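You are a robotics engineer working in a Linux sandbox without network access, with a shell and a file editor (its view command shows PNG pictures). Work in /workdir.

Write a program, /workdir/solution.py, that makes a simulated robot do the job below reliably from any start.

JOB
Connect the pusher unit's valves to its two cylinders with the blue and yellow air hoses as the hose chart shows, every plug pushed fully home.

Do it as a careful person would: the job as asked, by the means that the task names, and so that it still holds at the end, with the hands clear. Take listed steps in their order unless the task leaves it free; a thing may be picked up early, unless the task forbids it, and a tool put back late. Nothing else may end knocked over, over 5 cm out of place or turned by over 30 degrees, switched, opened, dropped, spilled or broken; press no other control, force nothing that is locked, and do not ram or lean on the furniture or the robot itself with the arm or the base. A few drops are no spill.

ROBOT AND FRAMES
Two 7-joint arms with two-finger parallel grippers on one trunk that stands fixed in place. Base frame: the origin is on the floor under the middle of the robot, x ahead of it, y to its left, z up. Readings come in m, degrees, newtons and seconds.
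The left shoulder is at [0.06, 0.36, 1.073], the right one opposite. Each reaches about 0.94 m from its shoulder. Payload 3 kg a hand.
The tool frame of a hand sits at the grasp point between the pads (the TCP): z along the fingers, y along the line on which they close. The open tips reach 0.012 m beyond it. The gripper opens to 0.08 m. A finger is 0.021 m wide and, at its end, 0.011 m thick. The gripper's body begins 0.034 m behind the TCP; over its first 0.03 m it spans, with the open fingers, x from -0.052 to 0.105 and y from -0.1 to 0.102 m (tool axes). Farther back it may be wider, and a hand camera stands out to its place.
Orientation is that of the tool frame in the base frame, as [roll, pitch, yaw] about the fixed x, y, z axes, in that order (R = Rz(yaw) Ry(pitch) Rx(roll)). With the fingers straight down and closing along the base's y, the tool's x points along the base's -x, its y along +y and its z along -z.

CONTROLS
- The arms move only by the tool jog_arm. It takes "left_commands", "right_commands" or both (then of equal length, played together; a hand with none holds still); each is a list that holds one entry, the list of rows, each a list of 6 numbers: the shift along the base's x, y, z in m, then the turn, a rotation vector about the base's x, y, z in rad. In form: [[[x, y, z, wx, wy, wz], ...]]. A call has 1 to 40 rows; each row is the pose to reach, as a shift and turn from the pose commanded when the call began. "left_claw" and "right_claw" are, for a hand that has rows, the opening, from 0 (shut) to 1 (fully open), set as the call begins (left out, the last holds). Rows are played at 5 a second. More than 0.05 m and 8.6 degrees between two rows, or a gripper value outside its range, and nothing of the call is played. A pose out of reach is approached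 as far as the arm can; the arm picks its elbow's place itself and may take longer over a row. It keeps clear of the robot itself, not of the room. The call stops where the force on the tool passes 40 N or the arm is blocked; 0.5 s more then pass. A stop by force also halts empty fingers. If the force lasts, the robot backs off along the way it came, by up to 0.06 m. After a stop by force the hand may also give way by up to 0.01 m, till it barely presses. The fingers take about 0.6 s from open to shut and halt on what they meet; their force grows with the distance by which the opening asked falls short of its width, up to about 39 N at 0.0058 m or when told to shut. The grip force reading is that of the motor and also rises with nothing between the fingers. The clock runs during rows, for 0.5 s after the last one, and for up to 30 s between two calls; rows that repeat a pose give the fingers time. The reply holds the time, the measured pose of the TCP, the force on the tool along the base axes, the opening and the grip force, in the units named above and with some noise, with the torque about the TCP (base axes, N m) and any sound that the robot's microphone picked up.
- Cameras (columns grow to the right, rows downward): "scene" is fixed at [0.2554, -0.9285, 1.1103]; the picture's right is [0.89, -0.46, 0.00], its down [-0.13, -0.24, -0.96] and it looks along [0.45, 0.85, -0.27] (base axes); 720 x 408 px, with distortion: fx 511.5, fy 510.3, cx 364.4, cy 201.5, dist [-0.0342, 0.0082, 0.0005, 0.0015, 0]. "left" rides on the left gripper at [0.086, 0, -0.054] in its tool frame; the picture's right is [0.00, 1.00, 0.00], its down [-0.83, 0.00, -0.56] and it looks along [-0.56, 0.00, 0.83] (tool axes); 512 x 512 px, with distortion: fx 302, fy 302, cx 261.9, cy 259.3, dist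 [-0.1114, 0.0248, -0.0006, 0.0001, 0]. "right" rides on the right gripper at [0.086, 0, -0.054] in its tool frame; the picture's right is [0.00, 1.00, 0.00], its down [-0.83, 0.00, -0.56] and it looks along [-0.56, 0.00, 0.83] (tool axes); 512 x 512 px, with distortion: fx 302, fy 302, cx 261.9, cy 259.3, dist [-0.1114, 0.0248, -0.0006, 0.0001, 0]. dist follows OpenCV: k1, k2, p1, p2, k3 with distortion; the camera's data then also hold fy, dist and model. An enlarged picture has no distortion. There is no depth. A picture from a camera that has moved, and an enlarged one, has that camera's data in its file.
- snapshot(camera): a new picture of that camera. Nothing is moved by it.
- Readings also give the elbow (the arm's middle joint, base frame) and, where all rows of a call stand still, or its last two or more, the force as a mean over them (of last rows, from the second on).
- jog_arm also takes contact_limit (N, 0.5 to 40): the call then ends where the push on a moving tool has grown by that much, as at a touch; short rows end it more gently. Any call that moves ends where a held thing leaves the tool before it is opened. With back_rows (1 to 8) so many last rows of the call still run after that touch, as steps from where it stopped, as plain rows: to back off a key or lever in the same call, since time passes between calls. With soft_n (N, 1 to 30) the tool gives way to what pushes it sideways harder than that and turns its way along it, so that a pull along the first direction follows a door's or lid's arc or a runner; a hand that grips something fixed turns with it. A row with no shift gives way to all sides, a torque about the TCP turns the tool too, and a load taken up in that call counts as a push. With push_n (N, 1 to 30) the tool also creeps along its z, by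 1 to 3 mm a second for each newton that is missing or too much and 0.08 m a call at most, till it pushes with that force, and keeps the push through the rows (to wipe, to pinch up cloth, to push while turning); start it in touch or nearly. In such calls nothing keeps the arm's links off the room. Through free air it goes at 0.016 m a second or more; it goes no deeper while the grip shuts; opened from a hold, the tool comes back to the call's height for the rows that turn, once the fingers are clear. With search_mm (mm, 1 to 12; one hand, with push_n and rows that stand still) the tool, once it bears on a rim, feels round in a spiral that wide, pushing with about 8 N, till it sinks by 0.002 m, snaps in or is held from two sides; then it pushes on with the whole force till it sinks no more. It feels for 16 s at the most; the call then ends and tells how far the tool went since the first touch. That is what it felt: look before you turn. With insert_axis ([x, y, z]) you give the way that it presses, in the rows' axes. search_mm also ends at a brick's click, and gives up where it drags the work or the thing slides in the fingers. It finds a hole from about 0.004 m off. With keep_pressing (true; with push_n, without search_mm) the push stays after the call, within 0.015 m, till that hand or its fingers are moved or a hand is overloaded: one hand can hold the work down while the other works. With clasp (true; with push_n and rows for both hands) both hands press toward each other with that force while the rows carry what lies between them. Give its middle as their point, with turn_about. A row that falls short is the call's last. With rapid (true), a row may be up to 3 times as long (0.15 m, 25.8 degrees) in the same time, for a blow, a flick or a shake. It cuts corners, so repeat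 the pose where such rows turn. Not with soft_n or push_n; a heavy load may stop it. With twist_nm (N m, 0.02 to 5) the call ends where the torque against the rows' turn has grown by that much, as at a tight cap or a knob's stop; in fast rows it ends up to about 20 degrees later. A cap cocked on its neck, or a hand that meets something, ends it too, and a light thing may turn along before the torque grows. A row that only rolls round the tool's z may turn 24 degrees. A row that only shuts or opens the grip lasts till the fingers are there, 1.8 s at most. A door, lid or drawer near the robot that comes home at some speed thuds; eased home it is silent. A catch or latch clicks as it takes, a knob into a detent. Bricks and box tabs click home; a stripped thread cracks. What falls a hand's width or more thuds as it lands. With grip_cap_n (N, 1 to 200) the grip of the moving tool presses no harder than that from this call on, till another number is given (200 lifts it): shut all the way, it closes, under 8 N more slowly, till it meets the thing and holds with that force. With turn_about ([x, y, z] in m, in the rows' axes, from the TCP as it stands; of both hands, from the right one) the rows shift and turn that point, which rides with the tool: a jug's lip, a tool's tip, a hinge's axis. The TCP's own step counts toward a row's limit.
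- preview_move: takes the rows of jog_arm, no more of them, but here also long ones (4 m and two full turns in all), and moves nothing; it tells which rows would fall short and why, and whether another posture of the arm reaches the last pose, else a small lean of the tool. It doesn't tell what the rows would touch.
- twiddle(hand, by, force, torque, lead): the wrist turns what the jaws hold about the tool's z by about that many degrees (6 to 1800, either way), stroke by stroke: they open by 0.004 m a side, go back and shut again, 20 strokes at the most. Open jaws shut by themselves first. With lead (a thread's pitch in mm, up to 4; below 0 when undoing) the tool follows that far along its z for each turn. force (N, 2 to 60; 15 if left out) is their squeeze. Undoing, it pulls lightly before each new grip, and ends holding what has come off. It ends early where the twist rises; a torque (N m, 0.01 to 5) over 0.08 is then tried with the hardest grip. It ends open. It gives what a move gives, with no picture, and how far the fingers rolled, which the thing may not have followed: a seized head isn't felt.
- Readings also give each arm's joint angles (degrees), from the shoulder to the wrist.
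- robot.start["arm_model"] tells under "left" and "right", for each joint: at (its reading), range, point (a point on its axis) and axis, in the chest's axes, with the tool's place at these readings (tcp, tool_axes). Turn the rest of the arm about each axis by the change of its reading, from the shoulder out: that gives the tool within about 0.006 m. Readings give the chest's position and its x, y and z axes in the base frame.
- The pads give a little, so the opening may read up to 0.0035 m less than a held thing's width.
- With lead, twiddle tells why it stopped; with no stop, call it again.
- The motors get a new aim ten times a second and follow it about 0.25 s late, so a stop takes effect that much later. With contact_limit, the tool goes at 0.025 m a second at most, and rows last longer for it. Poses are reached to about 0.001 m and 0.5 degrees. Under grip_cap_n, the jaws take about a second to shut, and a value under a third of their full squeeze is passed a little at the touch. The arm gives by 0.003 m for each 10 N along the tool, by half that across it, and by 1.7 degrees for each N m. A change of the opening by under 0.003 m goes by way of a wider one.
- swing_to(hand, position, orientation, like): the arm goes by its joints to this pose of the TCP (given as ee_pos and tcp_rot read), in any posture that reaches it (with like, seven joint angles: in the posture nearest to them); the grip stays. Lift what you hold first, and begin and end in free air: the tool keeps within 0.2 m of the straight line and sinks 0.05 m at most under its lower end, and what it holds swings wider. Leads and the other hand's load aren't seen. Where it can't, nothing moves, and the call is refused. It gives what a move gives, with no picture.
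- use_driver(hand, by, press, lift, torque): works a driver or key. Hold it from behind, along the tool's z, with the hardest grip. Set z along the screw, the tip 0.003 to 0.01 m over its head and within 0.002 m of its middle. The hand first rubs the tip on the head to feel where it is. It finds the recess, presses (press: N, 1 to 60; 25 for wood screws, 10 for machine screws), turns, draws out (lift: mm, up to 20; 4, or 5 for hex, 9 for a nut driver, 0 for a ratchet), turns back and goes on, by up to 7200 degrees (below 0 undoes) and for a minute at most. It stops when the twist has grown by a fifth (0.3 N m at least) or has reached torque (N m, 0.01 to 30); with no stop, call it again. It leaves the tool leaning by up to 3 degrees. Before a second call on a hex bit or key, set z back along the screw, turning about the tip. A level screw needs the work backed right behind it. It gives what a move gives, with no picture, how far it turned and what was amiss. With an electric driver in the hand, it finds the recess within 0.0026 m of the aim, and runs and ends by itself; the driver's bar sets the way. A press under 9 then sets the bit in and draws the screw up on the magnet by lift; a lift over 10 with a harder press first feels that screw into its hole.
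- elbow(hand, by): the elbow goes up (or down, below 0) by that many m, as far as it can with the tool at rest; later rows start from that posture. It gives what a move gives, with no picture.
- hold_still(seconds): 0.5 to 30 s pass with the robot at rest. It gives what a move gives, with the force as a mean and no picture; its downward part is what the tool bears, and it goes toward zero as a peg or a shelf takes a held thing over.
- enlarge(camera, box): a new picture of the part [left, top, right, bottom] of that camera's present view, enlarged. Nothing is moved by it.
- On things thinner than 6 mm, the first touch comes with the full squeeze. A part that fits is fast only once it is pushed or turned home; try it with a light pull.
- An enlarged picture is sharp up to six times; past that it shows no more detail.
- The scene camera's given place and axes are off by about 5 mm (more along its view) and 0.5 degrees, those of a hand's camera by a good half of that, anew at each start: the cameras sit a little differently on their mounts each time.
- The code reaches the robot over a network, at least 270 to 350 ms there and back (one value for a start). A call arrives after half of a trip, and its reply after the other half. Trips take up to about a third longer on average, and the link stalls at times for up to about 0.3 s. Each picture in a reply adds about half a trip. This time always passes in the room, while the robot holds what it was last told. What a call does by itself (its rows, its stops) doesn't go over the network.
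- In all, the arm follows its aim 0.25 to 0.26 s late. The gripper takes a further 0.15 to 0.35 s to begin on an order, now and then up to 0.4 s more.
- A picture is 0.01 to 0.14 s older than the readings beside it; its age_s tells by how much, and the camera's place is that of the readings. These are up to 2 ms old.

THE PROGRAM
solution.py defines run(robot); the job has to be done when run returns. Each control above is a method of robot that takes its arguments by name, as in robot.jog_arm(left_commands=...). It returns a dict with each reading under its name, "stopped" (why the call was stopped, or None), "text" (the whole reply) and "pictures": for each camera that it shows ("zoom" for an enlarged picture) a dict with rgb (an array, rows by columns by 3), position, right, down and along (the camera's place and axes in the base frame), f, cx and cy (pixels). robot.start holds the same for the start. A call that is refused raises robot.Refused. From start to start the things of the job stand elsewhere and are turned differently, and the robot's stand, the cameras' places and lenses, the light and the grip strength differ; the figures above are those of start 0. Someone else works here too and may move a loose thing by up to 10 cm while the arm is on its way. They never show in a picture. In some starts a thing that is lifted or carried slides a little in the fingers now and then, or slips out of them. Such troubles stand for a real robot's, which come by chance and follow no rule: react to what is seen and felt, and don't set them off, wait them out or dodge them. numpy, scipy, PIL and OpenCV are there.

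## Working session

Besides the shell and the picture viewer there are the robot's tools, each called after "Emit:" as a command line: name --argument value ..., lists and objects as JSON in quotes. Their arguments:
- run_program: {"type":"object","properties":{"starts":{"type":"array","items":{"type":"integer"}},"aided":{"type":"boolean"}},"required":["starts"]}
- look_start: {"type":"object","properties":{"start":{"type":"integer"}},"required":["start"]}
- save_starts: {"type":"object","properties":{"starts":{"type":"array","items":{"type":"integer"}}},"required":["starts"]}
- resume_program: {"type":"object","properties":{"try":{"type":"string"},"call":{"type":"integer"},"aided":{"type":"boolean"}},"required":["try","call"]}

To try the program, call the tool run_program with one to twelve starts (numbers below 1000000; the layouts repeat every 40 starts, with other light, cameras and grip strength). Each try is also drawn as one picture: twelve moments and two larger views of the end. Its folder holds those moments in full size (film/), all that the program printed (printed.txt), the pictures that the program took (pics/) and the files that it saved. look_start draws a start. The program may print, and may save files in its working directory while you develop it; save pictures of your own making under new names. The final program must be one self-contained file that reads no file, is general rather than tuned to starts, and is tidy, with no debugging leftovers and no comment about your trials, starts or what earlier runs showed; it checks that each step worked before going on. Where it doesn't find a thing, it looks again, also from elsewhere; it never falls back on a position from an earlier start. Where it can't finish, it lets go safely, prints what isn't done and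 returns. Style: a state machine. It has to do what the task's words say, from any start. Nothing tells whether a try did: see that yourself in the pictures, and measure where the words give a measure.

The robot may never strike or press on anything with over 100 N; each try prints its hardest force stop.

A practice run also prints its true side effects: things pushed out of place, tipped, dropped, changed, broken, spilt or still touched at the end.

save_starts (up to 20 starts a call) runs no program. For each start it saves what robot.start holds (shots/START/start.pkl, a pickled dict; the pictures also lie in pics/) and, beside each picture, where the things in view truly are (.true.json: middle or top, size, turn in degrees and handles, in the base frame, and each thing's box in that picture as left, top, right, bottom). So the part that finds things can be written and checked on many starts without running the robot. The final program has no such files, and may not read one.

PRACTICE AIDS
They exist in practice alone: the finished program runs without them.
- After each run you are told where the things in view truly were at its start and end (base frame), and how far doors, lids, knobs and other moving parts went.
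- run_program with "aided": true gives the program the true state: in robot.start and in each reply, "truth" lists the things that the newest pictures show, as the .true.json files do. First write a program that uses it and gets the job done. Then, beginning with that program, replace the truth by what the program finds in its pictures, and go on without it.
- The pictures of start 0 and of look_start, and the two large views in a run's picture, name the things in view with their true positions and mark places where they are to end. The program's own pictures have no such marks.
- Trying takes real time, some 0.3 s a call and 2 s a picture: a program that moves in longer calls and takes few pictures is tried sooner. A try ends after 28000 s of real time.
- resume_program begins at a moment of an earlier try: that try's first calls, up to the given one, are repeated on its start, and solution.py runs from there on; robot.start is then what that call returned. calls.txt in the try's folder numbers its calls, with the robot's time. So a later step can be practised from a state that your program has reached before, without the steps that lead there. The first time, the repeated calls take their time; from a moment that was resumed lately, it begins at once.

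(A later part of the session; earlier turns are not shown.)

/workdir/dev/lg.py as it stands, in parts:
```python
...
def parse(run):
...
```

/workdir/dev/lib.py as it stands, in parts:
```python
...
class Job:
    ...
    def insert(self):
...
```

```bash
cd /workdir && cat src/b_view.py; cat dev/logv.py dev/lg.py dev/t6.py
```

```text
# ---------------------------------------------------------------- pictures

class View:
    """A picture of the hand camera, with the camera's frame and the tool's."""

    def __init__(self, picture, camera, tool):
        self.rgb = np.asarray(picture["rgb"])
        self.camera, self.tool = camera, tool
        self.K = np.array([[picture["f"], 0, picture["cx"]],
                           [0, picture.get("fy", picture["f"]), picture["cy"]], [0, 0, 1.0]])
        self.dist = np.array(picture.get("dist", np.zeros(5)), float)
        self.masks = None
        self.clear = np.ones(self.rgb.shape[:2], np.float32)

    def project(self, points, camera=None):
        c = (camera or self.camera).inner(points)
        depth = np.maximum(c[..., 2], 1e-3)
        x, y = c[..., 0] / depth, c[..., 1] / depth
        r2 = np.minimum(x * x + y * y, 3.0)
        k1, k2, p1, p2, k3 = self.dist
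        g = 1 + r2 * (k1 + r2 * (k2 + r2 * k3))
        u = x * g + 2 * p1 * x * y + p2 * (r2 + 2 * x * x)
        v = y * g + p1 * (r2 + 2 * y * y) + 2 * p2 * x * y
        return np.stack([self.K[0, 0] * u + self.K[0, 2], self.K[1, 1] * v + self.K[1, 2]], -1)

    def rays(self, pixels):
        flat = cv2.undistortPointsIter(np.asarray(pixels, float).reshape(-1, 1, 2), self.K, self.dist,
                                       None, None, (cv2.TERM_CRITERIA_COUNT, 20, 0)).reshape(-1, 2)
        return np.c_[flat, np.ones(len(flat))] @ self.camera.R.T

    def pixel_size(self, point):
        return self.camera.inner(point)[..., 2] / self.K[0, 0]

    def hide_hand(self, opening):
        """Marks the pixels that the hand's own fingers and body cover."""
        half = opening / 2
        parts = [box_corners((-0.03, 0.022), (y, y + 0.04), (-0.045, -0.032)) for y in np.arange(-0.1, 0.1, 0.04)]
        for side in (-1, 1):
            pad = box_corners((-0.012, 0.012), (side * (half - 0.002), side * (half + 0.014)), (-0.008, 0.014))
            root = box_corners((-0.012, 0.012), (side * (half + 0.002), side * (half + 0.028)), (-0.036, -0.02))
            parts.append(np.r_[pad, root])
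        for part in parts:
            outline = cv2.convexHull(np.round(self.project(self.tool.outer(part))).astype(np.int32))
            cv2.fillConvexPoly(self.clear, outline, 0.0)

    def classify(self, gains):
        """How blue and how yellow each pixel is, from 0 to 1, once the colour cast is taken out."""
        rgb = cv2.GaussianBlur(self.rgb.astype(np.float32), (0, 0), 0.6) * gains.astype(np.float32)
        r, g, b = rgb[..., 0], rgb[..., 1], rgb[..., 2]
        light = rgb.max(-1) + 12.0
        blue = (b - 0.7 * g - 0.3 * r) / light
        yellow = np.minimum(r - b, 3 * (r - 0.85 * g)) / light
        self.masks = [np.clip((blue - 0.06) / 0.26, 0, 1), np.clip((yellow - 0.08) / 0.32, 0, 1)]

    def greenness(self):
        """How green each pixel is, whatever the light's colour; 0 on the hoses and the hand."""
        r, g, b = np.moveaxis(cv2.blur(self.rgb.astype(np.float32), (3, 3)) + 3.0, -1, 0)
        return np.log(g * g / (r * b)) * (np.maximum(*self.masks) < 0.3) * self.clear


def sample(image, pixels):
    """The image's values at these pixels, interpolated; 0 outside it."""
    pixels = np.asarray(pixels, np.float32)
    flat = pixels.reshape(-1, 2)
    padded = np.zeros((-(-len(flat) // 512) * 512, 2), np.float32)
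    padded[:len(flat)] = flat
    values = cv2.remap(image, padded.reshape(-1, 512, 2), None, cv2.INTER_LINEAR)
    return values.reshape((-1,) + image.shape[2:])[:len(flat)].reshape(pixels.shape[:-1] + image.shape[2:])


def colour_gains(view):
    """Channel gains that bring the green table, the commonest greenish thing in view, to its own colour."""
    rgb = cv2.blur(view.rgb.astype(np.float32), (5, 5))[view.clear > 0] + 1.0
    green = np.log(rgb[:, 1] ** 2 / (rgb[:, 0] * rgb[:, 2]))
    table = (green > 0.2) & (np.abs(np.log(rgb[:, 0] / rgb[:, 2])) < 0.5)
    if table.mean() < 0.05:
        return np.ones(3)
    colour = np.median(rgb[table] / rgb[table, 1:2], axis=0)
    cast = np.sqrt(colour[2] / colour[0] / 1.05)
    return np.array([cast, 1.0, 1.0 / cast])


# ---------------------------------------------------------------- finding the unit

def round_spots(view):
    """Middles, diameters and colours of the small round blue and yellow spots."""
    spots = []
    for colour in (BLUE, YELLOW):
        mask = ((view.masks[colour] > 0.5) & (view.clear > 0)).astype(np.uint8)
        for contour in cv2.findContours(mask, cv2.RETR_EXTERNAL, cv2.CHAIN_APPROX_NONE)[0]:
            hull = cv2.convexHull(contour)
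            m = cv2.moments(hull)
            _, radius = cv2.minEnclosingCircle(hull)
            if m["m00"] > 12 and m["m00"] > 0.4 * np.pi * radius ** 2:
                spots.append((m["m10"] / m["m00"], m["m01"] / m["m00"], 2 * radius + 1, colour))
    return np.array(spots).reshape(-1, 4)


def find_port_row(view):
    """The unit's frame from one picture: the level row of rings with the right colours, gaps and sizes."""
    spots = round_spots(view)
    if len(spots) < 5:
        return None
    rays = view.rays(spots[:, :2])
    drop = rays[:, :2] / np.maximum(-rays[:, 2:], 1e-3)
    places = np.array([port_place(name) for name in PORTS])
    colours = np.array([colour for _, colour in PORTS.values()])
    best, best_score = None, 4.0
    for i, j in combinations(np.argsort(-drop[:, 1]), 2):
        across = drop[i] - drop[j]
        yaw = np.degrees(np.arctan2(-across[0], across[1]))
        for a, b in combinations(range(len(places)), 2):
            height = (places[a, 1] - places[b, 1]) / max(np.linalg.norm(across), 1e-6)
            if spots[i, 3] != colours[a] or spots[j, 3] != colours[b] or b - a < 3 or not 0.1 < height < 0.7:
                continue
            axes = turn("z", yaw)
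            unit = Frame(view.camera.p + np.r_[drop[i], -1.0] * height - axes @ places[a], axes)
            points = unit.outer(places)
            size = 2 * RING_R / view.pixel_size(points)
            miss = np.linalg.norm(view.project(points)[:, None] - spots[:, :2], axis=2) / size[:, None]
            alike = (spots[:, 3] == colours[:, None]) & (np.abs(spots[:, 2] / size[:, None] - 1) < 0.35)
            score = np.where(alike, np.clip(1 - (miss / 0.35) ** 2, 0, 1), 0).max(1).sum()
            if score > best_score:
                best, best_score = unit, score
    return best


def ring_middle(view, unit, name):
    """The pixel at the middle of a port's ring, from the ring's outer edge; None unless it is all in sight."""
    angles = np.linspace(0, 2 * np.pi, 48, endpoint=False)
    spokes = np.c_[0 * angles, np.cos(angles), np.sin(angles)]
    radii = np.linspace(0.7, 1.35, 40)
    middle = port_place(name)
    spots = round_spots(view)
    spots = spots[spots[:, 3] == PORTS[name][1]]
    expected = view.project(unit.outer(middle))
    if not len(spots):
        return None
    found = spots[np.argmin(np.linalg.norm(spots[:, :2] - expected, axis=1)), :2]
    if np.linalg.norm(found - expected) * view.pixel_size(unit.outer(middle)) > 0.012:
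        return None
    lines = view.project(unit.outer(middle + RING_R * radii[None, :, None] * spokes[:, None])) - expected
    rim = view.project(unit.outer(middle + RING_R * spokes)) - expected
    for _ in range(3):
        if sample(view.clear, found + lines).min() < 0.5:
            return None
        inside = sample(view.masks[PORTS[name][1]], found + lines)
        reach = radii[0] + inside.mean(1) * (radii[-1] - radii[0])
        found = found + 2 * ((reach - reach.mean())[:, None] * rim).mean(0)
    return found if np.abs(reach - 1).max() < 0.3 and reach.std() < 0.08 else None


def calibrate(sightings, unit):
    """Fits the unit's frame and the camera's mounting error to sightings (view, port, pixel) of the rings."""
    def frames(q):
        return (Frame(unit.p + q[:3], unit.R @ turn("z", np.degrees(q[3]))),
                Frame(q[4:7], Rotation.from_rotvec(q[7:10]).as_matrix()))

    def misses(q):
        fitted, error = frames(q)
        pixels = [(view.project(fitted.outer(port_place(name)), view.camera @ error) - pixel) * 302 / view.K[0, 0]
                  for view, name, pixel in sightings]
        return np.r_[np.ravel(pixels), q[4:7] / 0.03, q[7:10] / 0.1]

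    fit = least_squares(misses, np.zeros(10), loss="soft_l1", f_scale=0.3, x_scale=0.01)
    return frames(fit.x) + (np.median(np.abs(fit.fun[:-6])),)

# usage: logv.py RUN [first last] : one tile for each planned step
import sys,glob,pickle,json; sys.path.insert(0,'/workdir/dev')
import lib as L, numpy as np, cv2
from io_ import *
def load(run):
    LOG,VS=pickle.load(open(run+'/log.pkl','rb'))
    fs=[f for f in glob.glob(run+'/pics/*.png') if not os.path.basename(f).startswith('000')]
    fs.sort(key=lambda f:int(os.path.basename(f).split('_')[0]))
    def view(i):
        d=VS[i]; p=dict(rgb=cv2.imread(fs[i])[...,::-1].copy(),f=d['K'][0,0],fy=d['K'][1,1],cx=d['K'][0,2],cy=d['K'][1,2],dist=d['dist'])
        v=L.View(p,L.Frame(*d['cam']),L.Frame(*d['tool']))
        if d['hide']: v.hide_hand(d['width'])
        v.classify(d['gains']); return v
    return LOG,view,fs
def hoses(ds): return [L.Hose(tuple(p and L.Plug(**p) for p in d['plugs']),d['path'],d['cost'],d['doubtful']) for d in ds]
if __name__=='__main__':
    run=sys.argv[1]; a,b=(int(sys.argv[2]),int(sys.argv[3])) if len(sys.argv)>3 else (0,99)
    LOG,view,fs=load(run); ims=[]; n=0; last=None; res=0.0018
    def tile(e,st):
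        V=[view(i) for i in range(e[1]-4,e[1])]; V.sort(key=lambda v:v.camera.p[1]); H=hoses(e[2])
        im,px=draw(L,V,H,x=(0.03,-0.30),y=(0.42,-0.42),res=res)
        t=f'{n} '+' '.join('%.0f%s'%(h.cost,'?' if h.doubtful else '') for h in H)
        if st:
            g=st[4]; e2=st[5] if st[5] is not None else L.port_place(st[6]); cv2.arrowedLine(im,px(g),px(e2),(0,255,0),2,tipLength=0.08)
            t+=f' | {st[1]} {g[3]:.0f}>{(st[5][3] if st[5] is not None else 0):.0f} w{st[7]:.1f}'
        cv2.putText(im,t,(3,im.shape[0]-5),0,0.42,(0,0,255),1,cv2.LINE_AA); return im
    for e in LOG:
        if e[0]=='survey': last=e
        if e[0]=='step':
            if a<=n<=b: ims.append(tile(last,e))
            n+=1
    if n<=b: ims.append(tile(last,None))
    montage(ims,4,'/workdir/dev/m.png')
import sys,re,glob,ast,numpy as np
def parse(run):
    st=None; out=[]
    for l in open(run+'/log.txt'):
        if not l.startswith(' '): st=l.split()[0]; continue
        m=re.match(r"\s+play (\d+) (\d+) -> (\[.*?\]) (\[.*?\]) at (\[.*?\]) (\[.*?\]) w (\S+) F (\[.*?\]) (\{.*?\}) t (\S+) ?(.*)",l)
        if m: out.append(dict(st=st,call=int(m[1]),rows=int(m[2]),goal=eval(m[3])+eval(m[4]),at=eval(m[5])+eval(m[6]),w=float(m[7]),F=eval(m[8]),opt=m[9],rest=m[11]))
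        else: out.append(dict(st=st,text=l.strip()))
    return out
# offline rehearsal of the planner with its own hose model
import sys,time,json,pickle; sys.path.insert(0,'/workdir/dev')
import lib as L, numpy as np, cv2, glob
from io_ import *
run='runs/009_start5'; a=mkarm(L,run); V=[a.view(pic(f)) for f in sorted(glob.glob(run+'/pics/*right.png'))[-4:]]
def mkhose(n,colour,ports):
    n=np.c_[n,np.full(len(n),L.TABLE+0.004)]
    def plug(q,port):
        d=q[0]-q[3]; h=np.degrees(np.arctan2(d[1],d[0]))
        return L.Plug(colour,q[2]+0.018*L.direction(h),h,port=port) if not port else L.Plug(colour,L.port_place(port),0.,port=port)
    return L.Hose((plug(n,ports[0]),plug(n[::-1],ports[1])),n[3:-3],0)
def layout(s):
    T=json.load(open(f'shots/{s}/pics/000_scene.true.json')); T=T if isinstance(T,list) else T['things']
    py=([t['centre'][1] for t in T if t['name']=='guide pillar']+[0.275])[0]
    u=np.array([0.7955,py-0.405]); H=[]
    for i,t in enumerate(T):
        if t['name'].endswith('air hose'):
            p=np.array(T[i+1]['centre'][:2])-u; q=np.array(T[i+2]['centre'][:2])-u; m=np.array(t['centre'][:2])-u
            c=(p+q)/2; mid=c+(m-c)*1.5; tt=np.linspace(-0.04,1.04,L.NODES)[:,None]
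            n=p+(q-p)*tt+4*tt*(1-tt)*(mid-c)
            H.append(mkhose(n,0 if 'blue' in t['name'] else 1,(None,None)))
    return u,H
def apply(P,st,rng):
    k=[i for i,h in enumerate(P.hoses) if h is st.hose][0]; lay=P.layout.copy(); ports=[list(p) for p in P.ports]
    L.SLACK_LENGTH=rng.uniform(0.13,0.17)
    if st.kind=='connect':
        y=L.PORTS[st.port][0]; g=st.grip; seated=ports[k][0]
        tr=np.r_[np.linspace([*g[:2],0],[-0.073,y,-g[3]],8)[1:],[[-0.018,y,-g[3]]]]
        n=L.drag(lay[k],np.array([st.node]),tr[None],bool(seated),14)[0]
        lay[k]=n if seated or st.node==2 else n[::-1]; ports[k]=[seated,st.port] if seated else [st.port,None]
    elif st.kind=='shift':
        tr=np.linspace([*st.grip[:2],0],[*st.goal[:2],st.goal[3]-st.grip[3]],7)[1:]; tr=np.r_[tr,tr[-1:]*[1,1,np.nan]]
        lay[k]=L.drag(lay[k],np.array([st.node]),tr[None],bool(ports[k][0]),7)[0]
    else:
        ln=np.linalg.norm(st.goal[:2]-st.grip[:2])
        for j,line in enumerate(P.layout):
            ah,le=L.beside(st.grip,line); d=np.where((abs(le)<0.0125)&(ah<0),ah+ln+0.009,-1)
            if d.max()>0:
                h=d.argmax(); e=line[h]-d[h]*L.direction(st.grip[3])[:2]
                lay[j]=L.drag(line,np.array([h]),np.linspace([*line[h],np.nan],[*e,np.nan],7)[None,1:],bool(ports[j][0]),0)[0]
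    L.SLACK_LENGTH=0.15
    return [mkhose(lay[i],P.hoses[i].colour,ports[i]) for i in range(len(lay))]
def sketch(P,st,sc=350):
    im=np.full((int(0.32*sc),int(0.9*sc),3),235,np.uint8); px=lambda p:(int((0.45-p[1])*sc),int((0.03-p[0])*sc))
    cv2.rectangle(im,px((0.03,0.29)),px((0,-0.29)),(90,90,90),-1); cv2.line(im,px((-0.254,.45)),px((-0.254,-.45)),(0,0,0))
    for h,n in zip(P.hoses,P.layout):
        c=[(200,90,0),(0,170,220)][h.colour]; cv2.polylines(im,[np.array([px(p) for p in n])],False,c,2)
        for a,b in ((1,3),(-2,-4)): cv2.line(im,px(n[a]),px(n[b]),c,5)
    if st:
        e=st.goal if st.goal is not None else L.port_place(st.port)
        cv2.arrowedLine(im,px(st.grip),px(e),(0,0,255),1,tipLength=0.1); cv2.putText(im,f'{st.kind} {st.worth:.2f} T{P.troubles_now.sum():.2f}',(3,im.shape[0]-4),0,0.4,(0,0,0))
    return im
def rehearse(s,ims=None):
    u,H=layout(s); rng=np.random.default_rng(s); log=''; tid=0
    for it in range(30):
        filled=[p for h in H for p in h.ports if p]
        if len(filled)==8: break
        B=L.Bench(V,np.array([0.06-u[0],-0.36-u[1],0.2975]),filled)
        P=L.Planner(B,H,set(filled),[],rng); st=P.choose(tid)
        if ims is not None: ims.append(sketch(P,st))
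        if st is None: log+='!'; break
        tid=0 if st.kind=='connect' else tid+1
        log+=(('2' if st.hose.ports[0] else '1' if st.port in L.VALVES else 'C')+('(%.1f)'%-st.worth if st.worth<-1.3 else '') if st.kind=='connect' else 't' if st.kind=='shift' and st.node not in (2,32) else st.kind[0]); H=apply(P,st,rng)
    return log
if __name__=='__main__':
    ims=[]
    for s in map(int,sys.argv[1:]):
        t=time.time(); print(s,rehearse(s,ims),round(time.time()-t,1),flush=True)
        while len(ims)%6: ims.append(ims[-1]*0)
    montage(ims,6,os.environ.get('OUT','dev/m.png'))
```

```bash
cd /workdir && ls runs; grep -n -A8 "^insert" runs/012_start8/log.txt | cut -c1-260 | head -90
```

```text
002_start1
004_start0
005_start1
006_start1
007_start13
008_start1
009_start15
009_start19
009_start2
009_start21
009_start36
009_start5
010_start2
011_start19
011_start21
012_start10
012_start11
012_start3
012_start4
012_start6
012_start7
012_start8
012_start9
013_start17
337:insert (call 229)
338-   play 230 4 -> [-0.0349, 0.0186, 0.0104] [0.0, 19.8] at [-0.0351, 0.0188, 0.0105] [-0.1, 19.6] w 0.0126 F [-0.6, -0.2, -0.4] {'contact_limit': 5} t 639.5  
339-   play 231 23 -> [-0.0089, 0.0186, 0.0104] [0.0, 19.8] at [-0.0169, 0.0191, 0.0104] [-0.1, 19.6] w 0.0126 F [-1.5, 0.6, -0.4] {'contact_limit': 17} t 644.5 stopped in row 21 (right hand): the force on the tool changed by as much as was asked; the commande
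340-test_hold (call 231)
341-   play 232 9 -> [-0.0249, 0.0191, 0.0104] [-0.1, 19.6] at [-0.0169, 0.0191, 0.0104] [-0.1, 19.7] w 0.0126 F [-0.6, 0.3, 0.8] {'contact_limit': 6} t 646.1 stopped in row 4 (right hand): the force on the tool changed by as much as was asked; the commanded p
342-release (call 232)
343-   play 233 4 -> [-0.0169, 0.0191, 0.0104] [-0.1, 19.7] at [-0.0169, 0.0191, 0.0104] [-0.1, 19.7] w 0.0215 F [0.0, -0.3, 0.0] {'right_claw': 0.27499999999999997} t 648.2  
344-   play 234 8 -> [-0.0169, 0.0191, 0.11] [-0.1, 19.7] at [-0.0174, 0.0186, 0.1097] [-0.1, 19.6] w 0.0215 F [-0.6, -0.4, 0.7] {} t 650.6  
345-survey (call 234)
--
415:insert (call 281)
416-   play 282 4 -> [-0.035, 0.2054, 0.0093] [0.0, 20.1] at [-0.0344, 0.2054, 0.0096] [-0.4, 20.2] w 0.0124 F [0.2, 0.7, -0.6] {'contact_limit': 5} t 778.6  
417-   play 283 3 -> [-0.035, 0.2054, 0.0093] [0.0, 20.1] at [-0.0346, 0.2057, 0.0095] [0.2, 20.0] w 0.0124 F [0.0, -0.1, -0.3] {'contact_limit': 5} t 780.0  
418-   play 284 23 -> [-0.009, 0.2054, 0.0093] [0.0, 20.1] at [-0.02, 0.2059, 0.0096] [0.0, 19.6] w 0.0124 F [0.0, -0.2, -0.6] {'contact_limit': 17} t 784.6 stopped in row 19 (right hand): the force on the tool changed by as much as was asked; the commanded po
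419-test_hold (call 284)
420-   play 285 9 -> [-0.028, 0.2059, 0.0096] [0.0, 19.6] at [-0.0201, 0.2058, 0.0094] [0.0, 20.0] w 0.0124 F [0.1, 0.0, 0.0] {'contact_limit': 6} t 786.3 stopped in row 4 (right hand): the force on the tool changed by as much as was asked; the commanded pose 
421-release (call 285)
422-   play 286 4 -> [-0.0201, 0.2058, 0.0094] [0.0, 20.0] at [-0.0201, 0.2058, 0.0094] [0.0, 20.0] w 0.0215 F [0.2, -0.1, -0.6] {'right_claw': 0.27499999999999997} t 787.9  
423-   play 287 8 -> [-0.0201, 0.2058, 0.11] [0.0, 20.0] at [-0.0208, 0.2054, 0.1092] [0.1, 19.8] w 0.0215 F [0.4, 0.2, -0.3] {} t 790.3  
--
542:insert (call 364)
543-   play 365 4 -> [-0.0349, -0.0536, 0.0101] [0.0, 19.8] at [-0.0343, -0.0528, 0.0094] [-0.2, 20.0] w 0.0127 F [0.4, 0.2, 0.0] {'contact_limit': 5} t 1006.4  
544-   play 366 3 -> [-0.0349, -0.0536, 0.0101] [0.0, 19.8] at [-0.035, -0.0532, 0.0106] [-0.2, 19.5] w 0.0127 F [0.1, -0.3, -0.1] {'contact_limit': 5} t 1007.8  
545-   play 367 23 -> [-0.0089, -0.0536, 0.0101] [0.0, 19.8] at [-0.0191, -0.0536, 0.0103] [0.2, 19.2] w 0.0127 F [-1.8, 0.2, 1.1] {'contact_limit': 17} t 1012.5 stopped in row 19 (right hand): the force on the tool changed by as much as was asked; the command
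546-test_hold (call 367)
547-   play 368 9 -> [-0.0271, -0.0536, 0.0103] [0.2, 19.2] at [-0.0191, -0.0536, 0.0103] [0.3, 19.2] w 0.0127 F [0.4, 0.6, 0.1] {'contact_limit': 6} t 1014.0 stopped in row 3 (right hand): the force on the tool changed by as much as was asked; the commanded p
548-release (call 368)
549-   play 369 4 -> [-0.0191, -0.0536, 0.0103] [0.3, 19.2] at [-0.0196, -0.0546, 0.0101] [0.3, 19.5] w 0.0214 F [-0.1, 0.2, 0.5] {'right_claw': 0.27499999999999997} t 1015.6  
550-   play 370 8 -> [-0.0196, -0.0546, 0.11] [0.3, 19.5] at [-0.019, -0.0547, 0.11] [0.3, 19.7] w 0.0214 F [0.1, 0.5, 0.4] {} t 1018.0  
--
608:insert (call 408)
609-   play 409 4 -> [-0.035, -0.2043, 0.0109] [0.0, 20.2] at [-0.0344, -0.2045, 0.0118] [0.3, 20.2] w 0.0126 F [-0.3, 0.6, 0.4] {'contact_limit': 5} t 1115.2  
610-   play 410 3 -> [-0.035, -0.2043, 0.0109] [0.0, 20.2] at [-0.0352, -0.2046, 0.0099] [-0.0, 20.3] w 0.0126 F [0.3, 0.2, -1.4] {'contact_limit': 5} t 1116.6  
611-   play 411 3 -> [-0.035, -0.2043, 0.0109] [0.0, 20.2] at [-0.0354, -0.2044, 0.0113] [-0.0, 20.3] w 0.0126 F [-0.7, 0.7, -0.1] {'contact_limit': 5} t 1118.0  
612-   play 412 23 -> [-0.009, -0.2043, 0.0109] [0.0, 20.2] at [-0.0177, -0.2041, 0.0109] [-0.0, 19.5] w 0.0126 F [-1.7, 0.5, 0.5] {'contact_limit': 17} t 1123.0 stopped in row 20 (right hand): the force on the tool changed by as much as was asked; the command
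613-test_hold (call 412)
614-   play 413 9 -> [-0.0257, -0.2041, 0.0109] [-0.0, 19.5] at [-0.018, -0.204, 0.0107] [-0.0, 20.2] w 0.0126 F [-0.1, -0.4, 0.4] {'contact_limit': 6} t 1124.5 stopped in row 3 (right hand): the force on the tool changed by as much as was asked; the commanded
615-release (call 413)
616-   play 414 4 -> [-0.018, -0.204, 0.0107] [-0.0, 20.2] at [-0.018, -0.204, 0.0117] [-0.0, 20.2] w 0.0225 F [-0.7, 1.0, 0.6] {'right_claw': 0.27499999999999997} t 1126.5  
--
649:insert (call 435)
650-   play 436 4 -> [-0.035, -0.018, 0.0104] [0.0, 20.0] at [-0.0345, -0.0177, 0.0105] [-0.3, 19.7] w 0.0127 F [0.9, -0.8, -0.4] {'contact_limit': 5} t 1182.0  
651-   play 437 3 -> [-0.035, -0.018, 0.0104] [0.0, 20.0] at [-0.035, -0.0178, 0.0102] [0.1, 20.1] w 0.0127 F [0.4, -0.1, -0.6] {'contact_limit': 5} t 1183.4  
652-   play 438 23 -> [-0.009, -0.018, 0.0104] [0.0, 20.0] at [-0.0198, -0.0171, 0.011] [0.1, 19.5] w 0.0127 F [-1.9, 1.9, 0.4] {'contact_limit': 17} t 1188.2 stopped in row 20 (right hand): the force on the tool changed by as much as was asked; the commanded 
653-test_hold (call 438)
654-   play 439 9 -> [-0.0278, -0.0171, 0.011] [0.1, 19.5] at [-0.0199, -0.0171, 0.0107] [-0.0, 20.1] w 0.0127 F [-1.5, 1.5, 0.6] {'contact_limit': 6} t 1189.7 stopped in row 3 (right hand): the force on the tool changed by as much as was asked; the commanded 
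655-release (call 439)
656-   play 440 4 -> [-0.0199, -0.0171, 0.0107] [-0.0, 20.1] at [-0.0195, -0.0178, 0.0107] [0.0, 19.8] w 0.0216 F [-0.5, 0.1, -0.1] {'right_claw': 0.27499999999999997} t 1191.3  
657-   play 441 8 -> [-0.0195, -0.0178, 0.11] [0.0, 19.8] at [-0.02, -0.0192, 0.1103] [0.0, 19.8] w 0.0216 F [0.0, 0.7, 0.6] {} t 1193.7  
--
687:insert (call 459)
688-   play 460 4 -> [-0.0346, -0.1144, 0.0092] [0.0, 18.0] at [-0.0351, -0.1148, 0.0093] [0.1, 17.6] w 0.0124 F [0.0, 0.1, 0.2] {'contact_limit': 5} t 1247.4  
689-   play 461 3 -> [-0.0346, -0.1144, 0.0092] [0.0, 18.0] at [-0.0351, -0.1147, 0.0094] [0.2, 17.8] w 0.0124 F [-0.2, -0.2, -1.0] {'contact_limit': 5} t 1248.8  
690-   play 462 3 -> [-0.0346, -0.1144, 0.0092] [0.0, 18.0] at [-0.0343, -0.1145, 0.009] [0.1, 18.3] w 0.0124 F [-0.1, -0.4, -0.4] {'contact_limit': 5} t 1250.3  
691-   play 463 23 -> [-0.0086, -0.1144, 0.0092] [0.0, 18.0] at [-0.0195, -0.1142, 0.0095] [0.1, 17.9] w 0.0124 F [4.3, 0.9, -1.6] {'contact_limit': 17} t 1254.5 stopped in row 17 (right hand): the force on the tool changed by as much as was asked; the command
692-test_hold (call 463)
693-   play 464 9 -> [-0.0275, -0.1142, 0.0095] [0.1, 17.9] at [-0.0196, -0.1141, 0.0094] [0.0, 17.9] w 0.0124 F [0.8, 0.0, 0.4] {'contact_limit': 6} t 1256.0 stopped in row 3 (right hand): the force on the tool changed by as much as was asked; the commanded p
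694-release (call 464)
695-   play 465 4 -> [-0.0196, -0.1141, 0.0094] [0.0, 17.9] at [-0.0196, -0.1141, 0.0094] [0.1, 17.9] w 0.0216 F [0.0, -0.5, -0.1] {'right_claw': 0.27499999999999997} t 1257.7  
--
727:insert (call 485)
728-   play 486 4 -> [-0.0349, 0.0544, 0.0107] [0.0, 19.3] at [-0.0351, 0.0548, 0.0101] [0.1, 19.2] w 0.0127 F [0.5, -0.2, -0.9] {'contact_limit': 5} t 1313.3  
729-   play 487 3 -> [-0.0349, 0.0544, 0.0107] [0.0, 19.3] at [-0.0351, 0.0548, 0.0102] [0.1, 19.2] w 0.0127 F [-0.4, 0.3, -0.3] {'contact_limit': 5} t 1314.7  
730-   play 488 23 -> [-0.0089, 0.0544, 0.0107] [0.0, 19.3] at [-0.0177, 0.0549, 0.0105] [-0.3, 18.9] w 0.0127 F [-2.2, 1.8, -0.4] {'contact_limit': 17} t 1319.6 stopped in row 20 (right hand): the force on the tool changed by as much as was asked; the command
731-test_hold (call 488)
732-   play 489 9 -> [-0.0257, 0.0549, 0.0105] [-0.3, 18.9] at [-0.0178, 0.0549, 0.0104] [-0.2, 19.2] w 0.0127 F [-0.5, 1.1, -0.3] {'contact_limit': 6} t 1321.1 stopped in row 3 (right hand): the force on the tool changed by as much as was asked; the commanded
733-release (call 489)
734-   play 490 4 -> [-0.0178, 0.0549, 0.0104] [-0.2, 19.2] at [-0.0184, 0.0536, 0.0114] [-0.2, 19.2] w 0.0216 F [0.8, 0.6, 0.3] {'right_claw': 0.27499999999999997} t 1323.2  
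735-   play 491 8 -> [-0.0184, 0.0536, 0.11] [-0.2, 19.2] at [-0.0175, 0.0544, 0.1103] [-0.2, 19.2] w 0.0216 F [0.1, 0.3, -0.5] {} t 1325.8  
--
790:insert (call 526)
791-   play 527 4 -> [-0.0353, 0.1152, 0.0089] [0.0, 21.9] at [-0.0353, 0.116, 0.0089] [-0.2, 21.7] w 0.0128 F [-0.5, -0.2, -1.3] {'contact_limit': 5} t 1422.0  
792-   play 528 3 -> [-0.0353, 0.1152, 0.0089] [0.0, 21.9] at [-0.0357, 0.1148, 0.0089] [0.1, 22.0] w 0.0128 F [-0.4, 0.0, 0.0] {'contact_limit': 5} t 1423.5  
793-   play 529 24 -> [-0.0093, 0.1152, 0.0089] [0.0, 21.9] at [-0.0196, 0.1156, 0.0085] [0.3, 21.8] w 0.0128 F [-1.7, 2.1, -1.2] {'contact_limit': 17} t 1428.2 stopped in row 19 (right hand): the force on the tool changed by as much as was asked; the commande
794-test_hold (call 529)
795-   play 530 9 -> [-0.0276, 0.1156, 0.0085] [0.3, 21.8] at [-0.0197, 0.1156, 0.0085] [0.3, 22.0] w 0.0128 F [-1.1, 2.6, 0.2] {'contact_limit': 6} t 1429.8 stopped in row 4 (right hand): the force on the tool changed by as much as was asked; the commanded po
796-release (call 530)
797-   play 531 4 -> [-0.0197, 0.1156, 0.0085] [0.3, 22.0] at [-0.0202, 0.1145, 0.0088] [-0.2, 22.0] w 0.0216 F [-0.2, -0.1, -0.3] {'right_claw': 0.27499999999999997} t 1431.4  
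798-   play 532 8 -> [-0.0202, 0.1145, 0.11] [-0.2, 22.0] at [-0.0196, 0.1145, 0.1094] [-0.1, 21.9] w 0.0216 F [-0.1, 0.0, -0.2] {} t 1433.8  
```

```bash
cd /workdir && sed -n 1,75p runs/012_start7/log.txt | cut -c1-240
```

```text
prepare (call 0)
   play 1 12 -> [0.35, 0.5, 1.12] [0.0, 0.0] at [0.3494, 0.5012, 1.1197] [-0.0, 0.0] w 0.08 F [0.5, -0.4, -0.3] {} t 3.2  
find_unit (call 1)
   play 2 6 -> [0.62, -0.15, 1.0] [0.0, 5.0] at [0.6208, -0.1505, 0.9991] [-0.2, 4.8] w 0.0798 F [-0.3, -0.2, 0.3] {'right_claw': 1.0} t 5.4  
   view 0 call 3
calibrate (call 3)
   play 4 7 -> [-0.08, 0.1, 0.1] [0.0, 28.0] at [-0.0818, 0.1011, 0.1001] [0.3, 28.3] w 0.0798 F [-0.5, -0.1, -0.8] {} t 8.4  
   view 1 call 5
   play 6 9 -> [-0.09, 0.06, 0.11] [-45.0, 12.0] at [-0.0896, 0.0605, 0.1103] [-45.0, 11.9] w 0.0798 F [0.0, 0.1, 0.3] {} t 11.7  
   view 2 call 7
   play 8 15 -> [-0.09, -0.06, 0.11] [45.0, 12.0] at [-0.0899, -0.0611, 0.1109] [44.8, 12.1] w 0.0798 F [-1.0, 0.0, 0.2] {} t 16.2  
   view 3 call 9
   play 10 9 -> [-0.08, -0.1, 0.1] [0.0, 28.0] at [-0.0791, -0.1002, 0.1] [0.2, 27.9] w 0.0798 F [0.2, -0.2, -0.2] {} t 19.6  
   view 4 call 11
   play 12 8 -> [-0.07, 0.0, 0.14] [0.0, -12.0] at [-0.0685, 0.0001, 0.1389] [0.3, -12.0] w 0.0798 F [-0.8, -0.2, 0.4] {} t 22.8  
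   view 5 call 13
   unit [0.7945, -0.1299, 0.7746] [0.0015, -0.0022, 0.0018]
survey (call 13)
   play 14 8 -> [-0.17, -0.22, 0.235] [0.0, 0.0] at [-0.1716, -0.2184, 0.2341] [-0.3, -0.0] w 0.0798 F [-0.8, 0.2, 0.0] {'right_claw': 1.0} t 26.2  
   view 6 call 15
   play 16 5 -> [-0.1, -0.08, 0.21] [0.0, -15.0] at [-0.0993, -0.082, 0.2118] [-0.1, -14.9] w 0.0798 F [-0.6, 0.3, 0.3] {'right_claw': 1.0} t 28.9  
   view 7 call 17
   play 18 6 -> [-0.1, 0.08, 0.21] [0.0, -15.0] at [-0.0997, 0.0804, 0.2102] [-0.1, -14.9] w 0.0798 F [0.0, -0.5, -0.1] {'right_claw': 1.0} t 31.8  
   view 8 call 19
   play 20 5 -> [-0.17, 0.22, 0.235] [0.0, 0.0] at [-0.17, 0.2201, 0.2358] [-0.1, -0.3] w 0.0798 F [-0.6, 0.3, -0.2] {'right_claw': 1.0} t 34.4  
   view 9 call 21
   hoses [(0, (None, None), 4, False, True), (0, (None, None), 5, False, True), (1, (None, None), 3, False, True), (1, (None, None), 3, False, True)] cpu 12.9
plan (call 21)
   step shift 0 (None, None) 32 [-0.132, -0.236, -0.023, -88.686, 0.0] [-0.083, -0.356, -0.023, -88.285, 0.0] None 1.11 cpu 7.5
approach (call 21)
   play 22 12 -> [-0.1322, -0.2361, 0.11] [-88.7, 0.0] at [-0.133, -0.2353, 0.1103] [-88.5, -0.3] w 0.022 F [0.4, -0.5, -0.6] {'right_claw': 0.27499999999999997} t 58.5  
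   play 23 7 -> [-0.1322, -0.2361, 0.027] [-88.7, 0.0] at [-0.1322, -0.2372, 0.0257] [-88.8, 0.5] w 0.022 F [-0.2, -0.3, -0.3] {} t 60.8  
   view 10 call 24
descend (call 24)
   play 25 6 -> [-0.1322, -0.2361, -0.006] [-88.7, 0.0] at [-0.1331, -0.2357, -0.0069] [-88.3, -0.2] w 0.022 F [-1.0, -0.7, 0.5] {'contact_limit': 6} t 63.9  
   play 26 3 -> [-0.1322, -0.2361, -0.006] [-88.7, 0.0] at [-0.1317, -0.2357, -0.0055] [-88.9, 0.3] w 0.022 F [-0.4, 0.8, 0.7] {'contact_limit': 6} t 65.4  
   play 27 3 -> [-0.1322, -0.2361, -0.006] [-88.7, 0.0] at [-0.1326, -0.2366, -0.0055] [-88.9, -0.2] w 0.022 F [-0.1, -0.2, 0.7] {'contact_limit': 6} t 66.8  
   play 28 17 -> [-0.1322, -0.2361, -0.028] [-88.7, 0.0] at [-0.1318, -0.2369, -0.0226] [-88.9, -0.2] w 0.022 F [0.2, 0.4, 0.3] {'contact_limit': 4} t 70.6 stopped in row 14 (right hand): the force on the tool changed by as much as was aske
   play 29 1 -> [-0.1322, -0.2361, -0.022] [-88.7, 0.0] at [-0.1322, -0.236, -0.0226] [-88.4, 0.3] w 0.022 F [0.2, -0.1, -0.1] {} t 71.7  
grip (call 29)
   play 30 4 -> [-0.1322, -0.236, -0.0226] [-88.4, 0.3] at [-0.1323, -0.2359, -0.0222] [-88.4, 0.1] w 0.0126 F [0.4, -0.5, 0.0] {'right_claw': 0.0} t 73.4  
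shift (call 30)
   play 31 11 -> [-0.0826, -0.3556, 0.0] [-88.3, 0.0] at [-0.0814, -0.3553, 0.0011] [-88.4, 0.1] w 0.0125 F [0.3, -0.2, -0.5] {'contact_limit': 10} t 80.3  
set_down (call 31)
   play 32 7 -> [-0.0814, -0.3553, -0.0215] [-88.4, 0.1] at [-0.0826, -0.355, -0.0222] [-88.4, -0.1] w 0.0125 F [0.4, 0.9, -0.1] {'contact_limit': 4} t 82.6  
release (call 32)
   play 33 4 -> [-0.0826, -0.355, -0.0222] [-88.4, -0.1] at [-0.0827, -0.355, -0.0223] [-88.4, -0.1] w 0.0214 F [-0.3, 0.0, 0.1] {'right_claw': 0.27499999999999997} t 84.3  
   play 34 10 -> [-0.0827, -0.355, 0.11] [-88.4, -0.1] at [-0.0826, -0.3545, 0.111] [-88.4, 0.1] w 0.0214 F [0.0, 1.1, 0.6] {} t 87.4  
survey (call 34)
   play 35 13 -> [-0.17, -0.22, 0.235] [0.0, 0.0] at [-0.1699, -0.2204, 0.2351] [0.0, 0.1] w 0.0798 F [1.2, 0.3, 0.2] {'right_claw': 1.0} t 90.8  
   view 11 call 36
   play 37 5 -> [-0.1, -0.08, 0.21] [0.0, -15.0] at [-0.0982, -0.0798, 0.2102] [0.1, -15.1] w 0.0798 F [-0.4, 0.6, -0.1] {'right_claw': 1.0} t 93.3  
   view 12 call 38
   play 39 5 -> [-0.1, 0.08, 0.21] [0.0, -15.0] at [-0.1024, 0.0784, 0.2104] [0.0, -15.3] w 0.0798 F [0.3, -0.9, 0.5] {'right_claw': 1.0} t 95.8  
   view 13 call 40
   play 41 5 -> [-0.17, 0.22, 0.235] [0.0, 0.0] at [-0.1704, 0.2211, 0.2348] [0.0, 0.5] w 0.0798 F [-0.8, 0.8, 0.0] {'right_claw': 1.0} t 98.3  
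   view 14 call 42
   hoses [(0, (None, None), 4, False, True), (0, (None, None), 6, False, True), (1, (None, None), 3, False, True), (1, (None, None), 3, False, True)] cpu 12.1
plan (call 42)
   step rake 1 (None, None) 27 [-0.03, 0.144, -0.02, -10.677, 20.0] [-0.119, 0.161, -0.02, -10.677, 20.0] None 1.35 cpu 6.7
approach (call 42)
   play 43 6 -> [-0.0299, 0.1443, 0.11] [-10.7, 20.0] at [-0.03, 0.1448, 0.1096] [-10.6, 19.8] w 0.0 F [-0.5, -0.1, 2.1] {'right_claw': 0.0} t 119.7  
   play 44 6 -> [-0.0299, 0.1443, 0.0299] [-10.7, 20.0] at [-0.0293, 0.1452, 0.0299] [-10.6, 19.8] w 0.0 F [-0.3, -0.2, 0.5] {} t 121.7  
   view 15 call 45
descend (call 45)
   play 46 6 -> [-0.0299, 0.1443, -0.0031] [-10.7, 20.0] at [-0.0288, 0.1438, -0.0044] [-10.7, 20.1] w 0.0 F [-0.3, 0.5, -0.5] {'contact_limit': 6} t 124.9  
   play 47 3 -> [-0.0299, 0.1443, -0.0031] [-10.7, 20.0] at [-0.0302, 0.1442, -0.0031] [-10.6, 19.9] w 0.0 F [0.7, -0.4, -0.3] {'contact_limit': 6} t 126.4  
   play 48 17 -> [-0.0299, 0.1443, -0.0251] [-10.7, 20.0] at [-0.0301, 0.1444, -0.0172] [-10.6, 20.2] w 0.0 F [0.0, -0.7, -0.4] {'contact_limit': 4} t 129.9 stopped in row 13 (right hand): the force on the tool changed by as much as was ask
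set_back (call 48)
release (call 48)
   play 49 10 -> [-0.0223, 0.1429, 0.11] [-10.6, 20.2] at [-0.021, 0.1418, 0.1108] [-10.9, 20.0] w 0.0 F [-0.8, -0.2, 0.2] {} t 132.8  
survey (call 49)
   play 50 7 -> [-0.17, 0.22, 0.235] [0.0, 0.0] at [-0.1705, 0.2212, 0.2348] [0.2, 0.0] w 0.0798 F [-0.7, 0.1, -0.7] {'right_claw': 1.0} t 135.2  
   view 16 call 51
   play 52 5 -> [-0.1, 0.08, 0.21] [0.0, -15.0] at [-0.0992, 0.0793, 0.2088] [-0.1, -14.9] w 0.0798 F [-0.4, 0.3, 0.4] {'right_claw': 1.0} t 137.8  
```

```bash
cd /workdir && cat > dev/ins.py <<'E'
import sys,glob; sys.path.insert(0,'dev'); from lg import parse
for run in sys.argv[1:]:
    P=parse(run); last=''
    for i,e in enumerate(P):
        if 'text' in e and e['text'].startswith(('held','fit')): last=(last+' | '+e['text'])[-150:]
        if e['st'] in('insert','push_home','reseat') and 'goal' in e and ('17' in e['opt'] or e['st']!='insert'):
            print(run[-8:],e['st'],e['call'],'y%.3f'%e['goal'][1],'at',e['at'][0],e['at'][2],e['at'][4],'F',e['F'],e['rest'][:18],'SNAP' if 'snap' in e['rest'] else '---', last[last.rfind('held'):] if 'snap' not in e['rest'] else '')
E
python3 dev/ins.py runs/011_* runs/012_*
```

```text
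_start19 insert 71 y-0.054 at -0.0201 0.0085 20.6 F [-0.3, 0.8, 0.1] stopped in row 18  SNAP 
_start19 insert 181 y-0.018 at -0.0218 0.008 21.1 F [-1.0, 1.8, -1.2] stopped in row 20  SNAP 
_start19 insert 294 y0.115 at -0.0195 0.0101 17.5 F [-0.4, 1.1, -1.0] stopped in row 23  SNAP 
_start19 insert 336 y0.054 at -0.0187 0.01 17.7 F [-1.2, 1.1, -0.8] stopped in row 23  SNAP 
_start19 insert 375 y-0.116 at -0.0184 0.0094 18.7 F [-2.0, 1.3, -1.0] stopped in row 23  SNAP 
_start19 insert 416 y-0.205 at -0.0201 0.01 18.4 F [-1.2, -0.1, -0.5] stopped in row 22  SNAP 
_start21 insert 33 y-0.205 at -0.034 0.0069 17.9 F [-2.5, 0.4, 0.7] stopped in row 9 ( --- 3
_start21 insert 67 y0.203 at -0.0214 0.0069 23.4 F [-2.2, 2.3, -0.7] stopped in row 17  SNAP 
_start21 insert 165 y-0.019 at -0.0181 0.0089 21.2 F [-1.2, 0.8, -0.1] stopped in row 22  SNAP 
_start21 insert 207 y0.017 at -0.0196 0.0083 20.8 F [-0.5, 1.4, -1.3] stopped in row 19  SNAP 
_start21 insert 320 y-0.206 at -0.0205 0.0072 23.0 F [0.3, 0.7, -1.3] stopped in row 18  SNAP 
_start21 insert 363 y-0.056 at -0.0204 0.0072 22.5 F [-1.2, 1.2, -0.3] stopped in row 18  SNAP 
_start21 insert 439 y0.053 at -0.0214 0.0086 22.0 F [-1.5, 1.6, -1.2] stopped in row 21  SNAP 
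_start10 insert 449 y-0.054 at -0.0214 0.0081 20.6 F [-1.8, 3.0, -0.3] stopped in row 17  SNAP 
_start11 insert 213 y-0.204 at -0.0212 0.0109 22.4 F [-0.5, 0.5, 1.6] stopped in row 18  SNAP 
_start11 insert 496 y-0.053 at -0.0196 0.0099 19.6 F [-0.5, 0.2, -1.3] stopped in row 18  SNAP 
_start11 insert 589 y0.055 at -0.0178 0.0094 19.2 F [-1.3, 0.0, -1.3] stopped in row 20  SNAP 
_start11 insert 622 y0.116 at -0.0223 0.0071 22.8 F [3.3, 1.4, -1.0] stopped in row 16  --- held: d [-0.0, -0.6, -0.6] tip [-0.0, -0.6, -1.4] dp -3.5 q 0.56
_start11 insert 651 y0.115 at -0.0204 0.0082 19.3 F [-1.6, 3.1, -0.3] stopped in row 8 ( SNAP 
2_start3 insert 299 y0.053 at -0.0221 0.007 21.9 F [-0.3, 1.6, -0.4] stopped in row 16  SNAP 
2_start3 insert 486 y0.114 at -0.0253 0.0074 21.1 F [-1.8, 2.6, 1.6] stopped in row 14  --- held: d [-0.0, 1.5, -0.0] tip [-0.0, 1.5, -0.4] dp -1.7 q 0.54
2_start3 insert 507 y0.115 at -0.0122 0.0078 19.8 F [-9.5, -0.7, 1.9]   --- held: d [-0.0, 1.5, -0.0] tip [-0.0, 1.5, -0.4] dp -1.7 q 0.54
2_start4 insert 321 y0.206 at -0.0196 0.0075 22.1 F [-2.2, -0.7, 2.0] stopped in row 19  SNAP 
2_start6 insert 129 y-0.055 at -0.0191 0.0089 19.6 F [0.6, 1.4, -0.5] stopped in row 19  SNAP 
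2_start6 insert 156 y-0.206 at -0.0214 0.0079 21.6 F [-2.4, 1.6, 0.5] stopped in row 18  SNAP 
2_start6 insert 200 y-0.019 at -0.0197 0.0091 20.1 F [-0.1, -0.5, -1.3] stopped in row 19  SNAP 
2_start6 insert 246 y0.017 at -0.0205 0.0094 20.8 F [-0.6, -0.5, -0.7] stopped in row 18  SNAP 
2_start6 insert 271 y0.204 at -0.0192 0.0085 20.7 F [-1.7, -0.2, -1.0] stopped in row 19  SNAP 
2_start6 insert 296 y-0.116 at -0.0191 0.0086 17.7 F [-0.5, -0.3, -0.9] stopped in row 18  SNAP 
2_start6 insert 321 y0.053 at -0.0213 0.0088 21.6 F [-0.8, -0.2, -0.2] stopped in row 18  SNAP 
2_start6 insert 346 y0.115 at -0.0184 0.0085 20.2 F [-0.1, 0.7, 0.2] stopped in row 20  SNAP 
2_start7 insert 270 y0.018 at -0.0194 0.0086 20.0 F [-2.7, 1.5, -0.7] stopped in row 17  SNAP 
2_start7 insert 294 y0.204 at -0.0218 0.0084 21.1 F [-1.2, -1.5, 1.4] stopped in row 16  SNAP 
2_start7 insert 338 y-0.019 at -0.0184 0.0092 18.2 F [-2.3, 1.8, 0.1] stopped in row 18  SNAP 
2_start7 insert 363 y-0.116 at -0.017 0.009 17.9 F [-0.1, 0.1, -0.2] stopped in row 20  SNAP 
2_start7 insert 388 y-0.055 at -0.019 0.0093 19.5 F [-1.8, -0.7, 0.8] stopped in row 19  SNAP 
2_start7 insert 413 y-0.206 at -0.0185 0.01 19.8 F [-1.3, -0.2, -1.0] stopped in row 20  SNAP 
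2_start7 insert 459 y0.053 at -0.0195 0.0099 20.8 F [0.3, 0.4, -0.1] stopped in row 19  SNAP 
2_start7 insert 486 y0.114 at -0.0182 0.0088 20.4 F [-2.3, 1.7, -0.2] stopped in row 20  SNAP 
2_start8 insert 231 y0.019 at -0.0169 0.0104 19.6 F [-1.5, 0.6, -0.4] stopped in row 21  SNAP 
2_start8 insert 284 y0.205 at -0.02 0.0096 19.6 F [0.0, -0.2, -0.6] stopped in row 19  SNAP 
2_start8 insert 367 y-0.054 at -0.0191 0.0103 19.2 F [-1.8, 0.2, 1.1] stopped in row 19  SNAP 
2_start8 insert 412 y-0.204 at -0.0177 0.0109 19.5 F [-1.7, 0.5, 0.5] stopped in row 20  SNAP 
2_start8 insert 438 y-0.018 at -0.0198 0.011 19.5 F [-1.9, 1.9, 0.4] stopped in row 20  SNAP 
2_start8 insert 463 y-0.114 at -0.0195 0.0095 17.9 F [4.3, 0.9, -1.6] stopped in row 17  --- held: d [-0.1, -0.6, 0.6] tip [-0.1, -0.6, 1.9] dp 6.0 q 0.74
2_start8 insert 488 y0.054 at -0.0177 0.0105 18.9 F [-2.2, 1.8, -0.4] stopped in row 20  SNAP 
2_start8 insert 529 y0.115 at -0.0196 0.0085 21.8 F [-1.7, 2.1, -1.2] stopped in row 19  SNAP 
2_start9 insert 459 y-0.205 at -0.02 0.0079 21.3 F [-1.0, -0.6, -2.0] stopped in row 20  SNAP 
```

```bash
cd /workdir && grep -h "snap" runs/012_start8/log.txt | head -2; grep -ho "\['[a-z].*" runs/01[12]*/log.txt | sort | uniq -c | sort -rn | head; ls runs/012_start8; head -30 runs/012_start8/calls.txt | cut -c1-200
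```

```text
   play 231 23 -> [-0.0089, 0.0186, 0.0104] [0.0, 19.8] at [-0.0169, 0.0191, 0.0104] [-0.1, 19.6] w 0.0126 F [-1.5, 0.6, -0.4] {'contact_limit': 17} t 644.5 stopped in row 21 (right hand): the force on the tool changed by as much as was asked; the commanded pose now  snap
   play 284 23 -> [-0.009, 0.2054, 0.0093] [0.0, 20.1] at [-0.02, 0.2059, 0.0096] [0.0, 19.6] w 0.0124 F [0.0, -0.2, -0.6] {'contact_limit': 17} t 784.6 stopped in row 19 (right hand): the force on the tool changed by as much as was asked; the commanded pose now  snap
calls.txt
film
film.png
log.pkl
log.txt
pics
printed.txt
solution.py
1 3.4 s jog_arm
2 5.7 s jog_arm
3 6.1 s snapshot
4 8.7 s jog_arm
5 9.0 s snapshot
6 11.9 s jog_arm
7 12.2 s snapshot
8 16.0 s jog_arm
9 16.3 s snapshot
10 19.1 s jog_arm
11 19.5 s snapshot
12 22.1 s jog_arm
13 22.4 s snapshot
14 25.5 s jog_arm
15 25.8 s snapshot
16 28.0 s jog_arm
17 28.3 s snapshot
18 30.5 s jog_arm
19 30.8 s snapshot
20 32.8 s jog_arm
21 33.1 s snapshot
22 56.6 s jog_arm
23 58.8 s jog_arm
24 59.1 s snapshot
25 61.9 s jog_arm
26 63.3 s jog_arm
27 64.7 s jog_arm
28 66.7 s jog_arm
29 69.3 s jog_arm
30 71.5 s jog_arm
```

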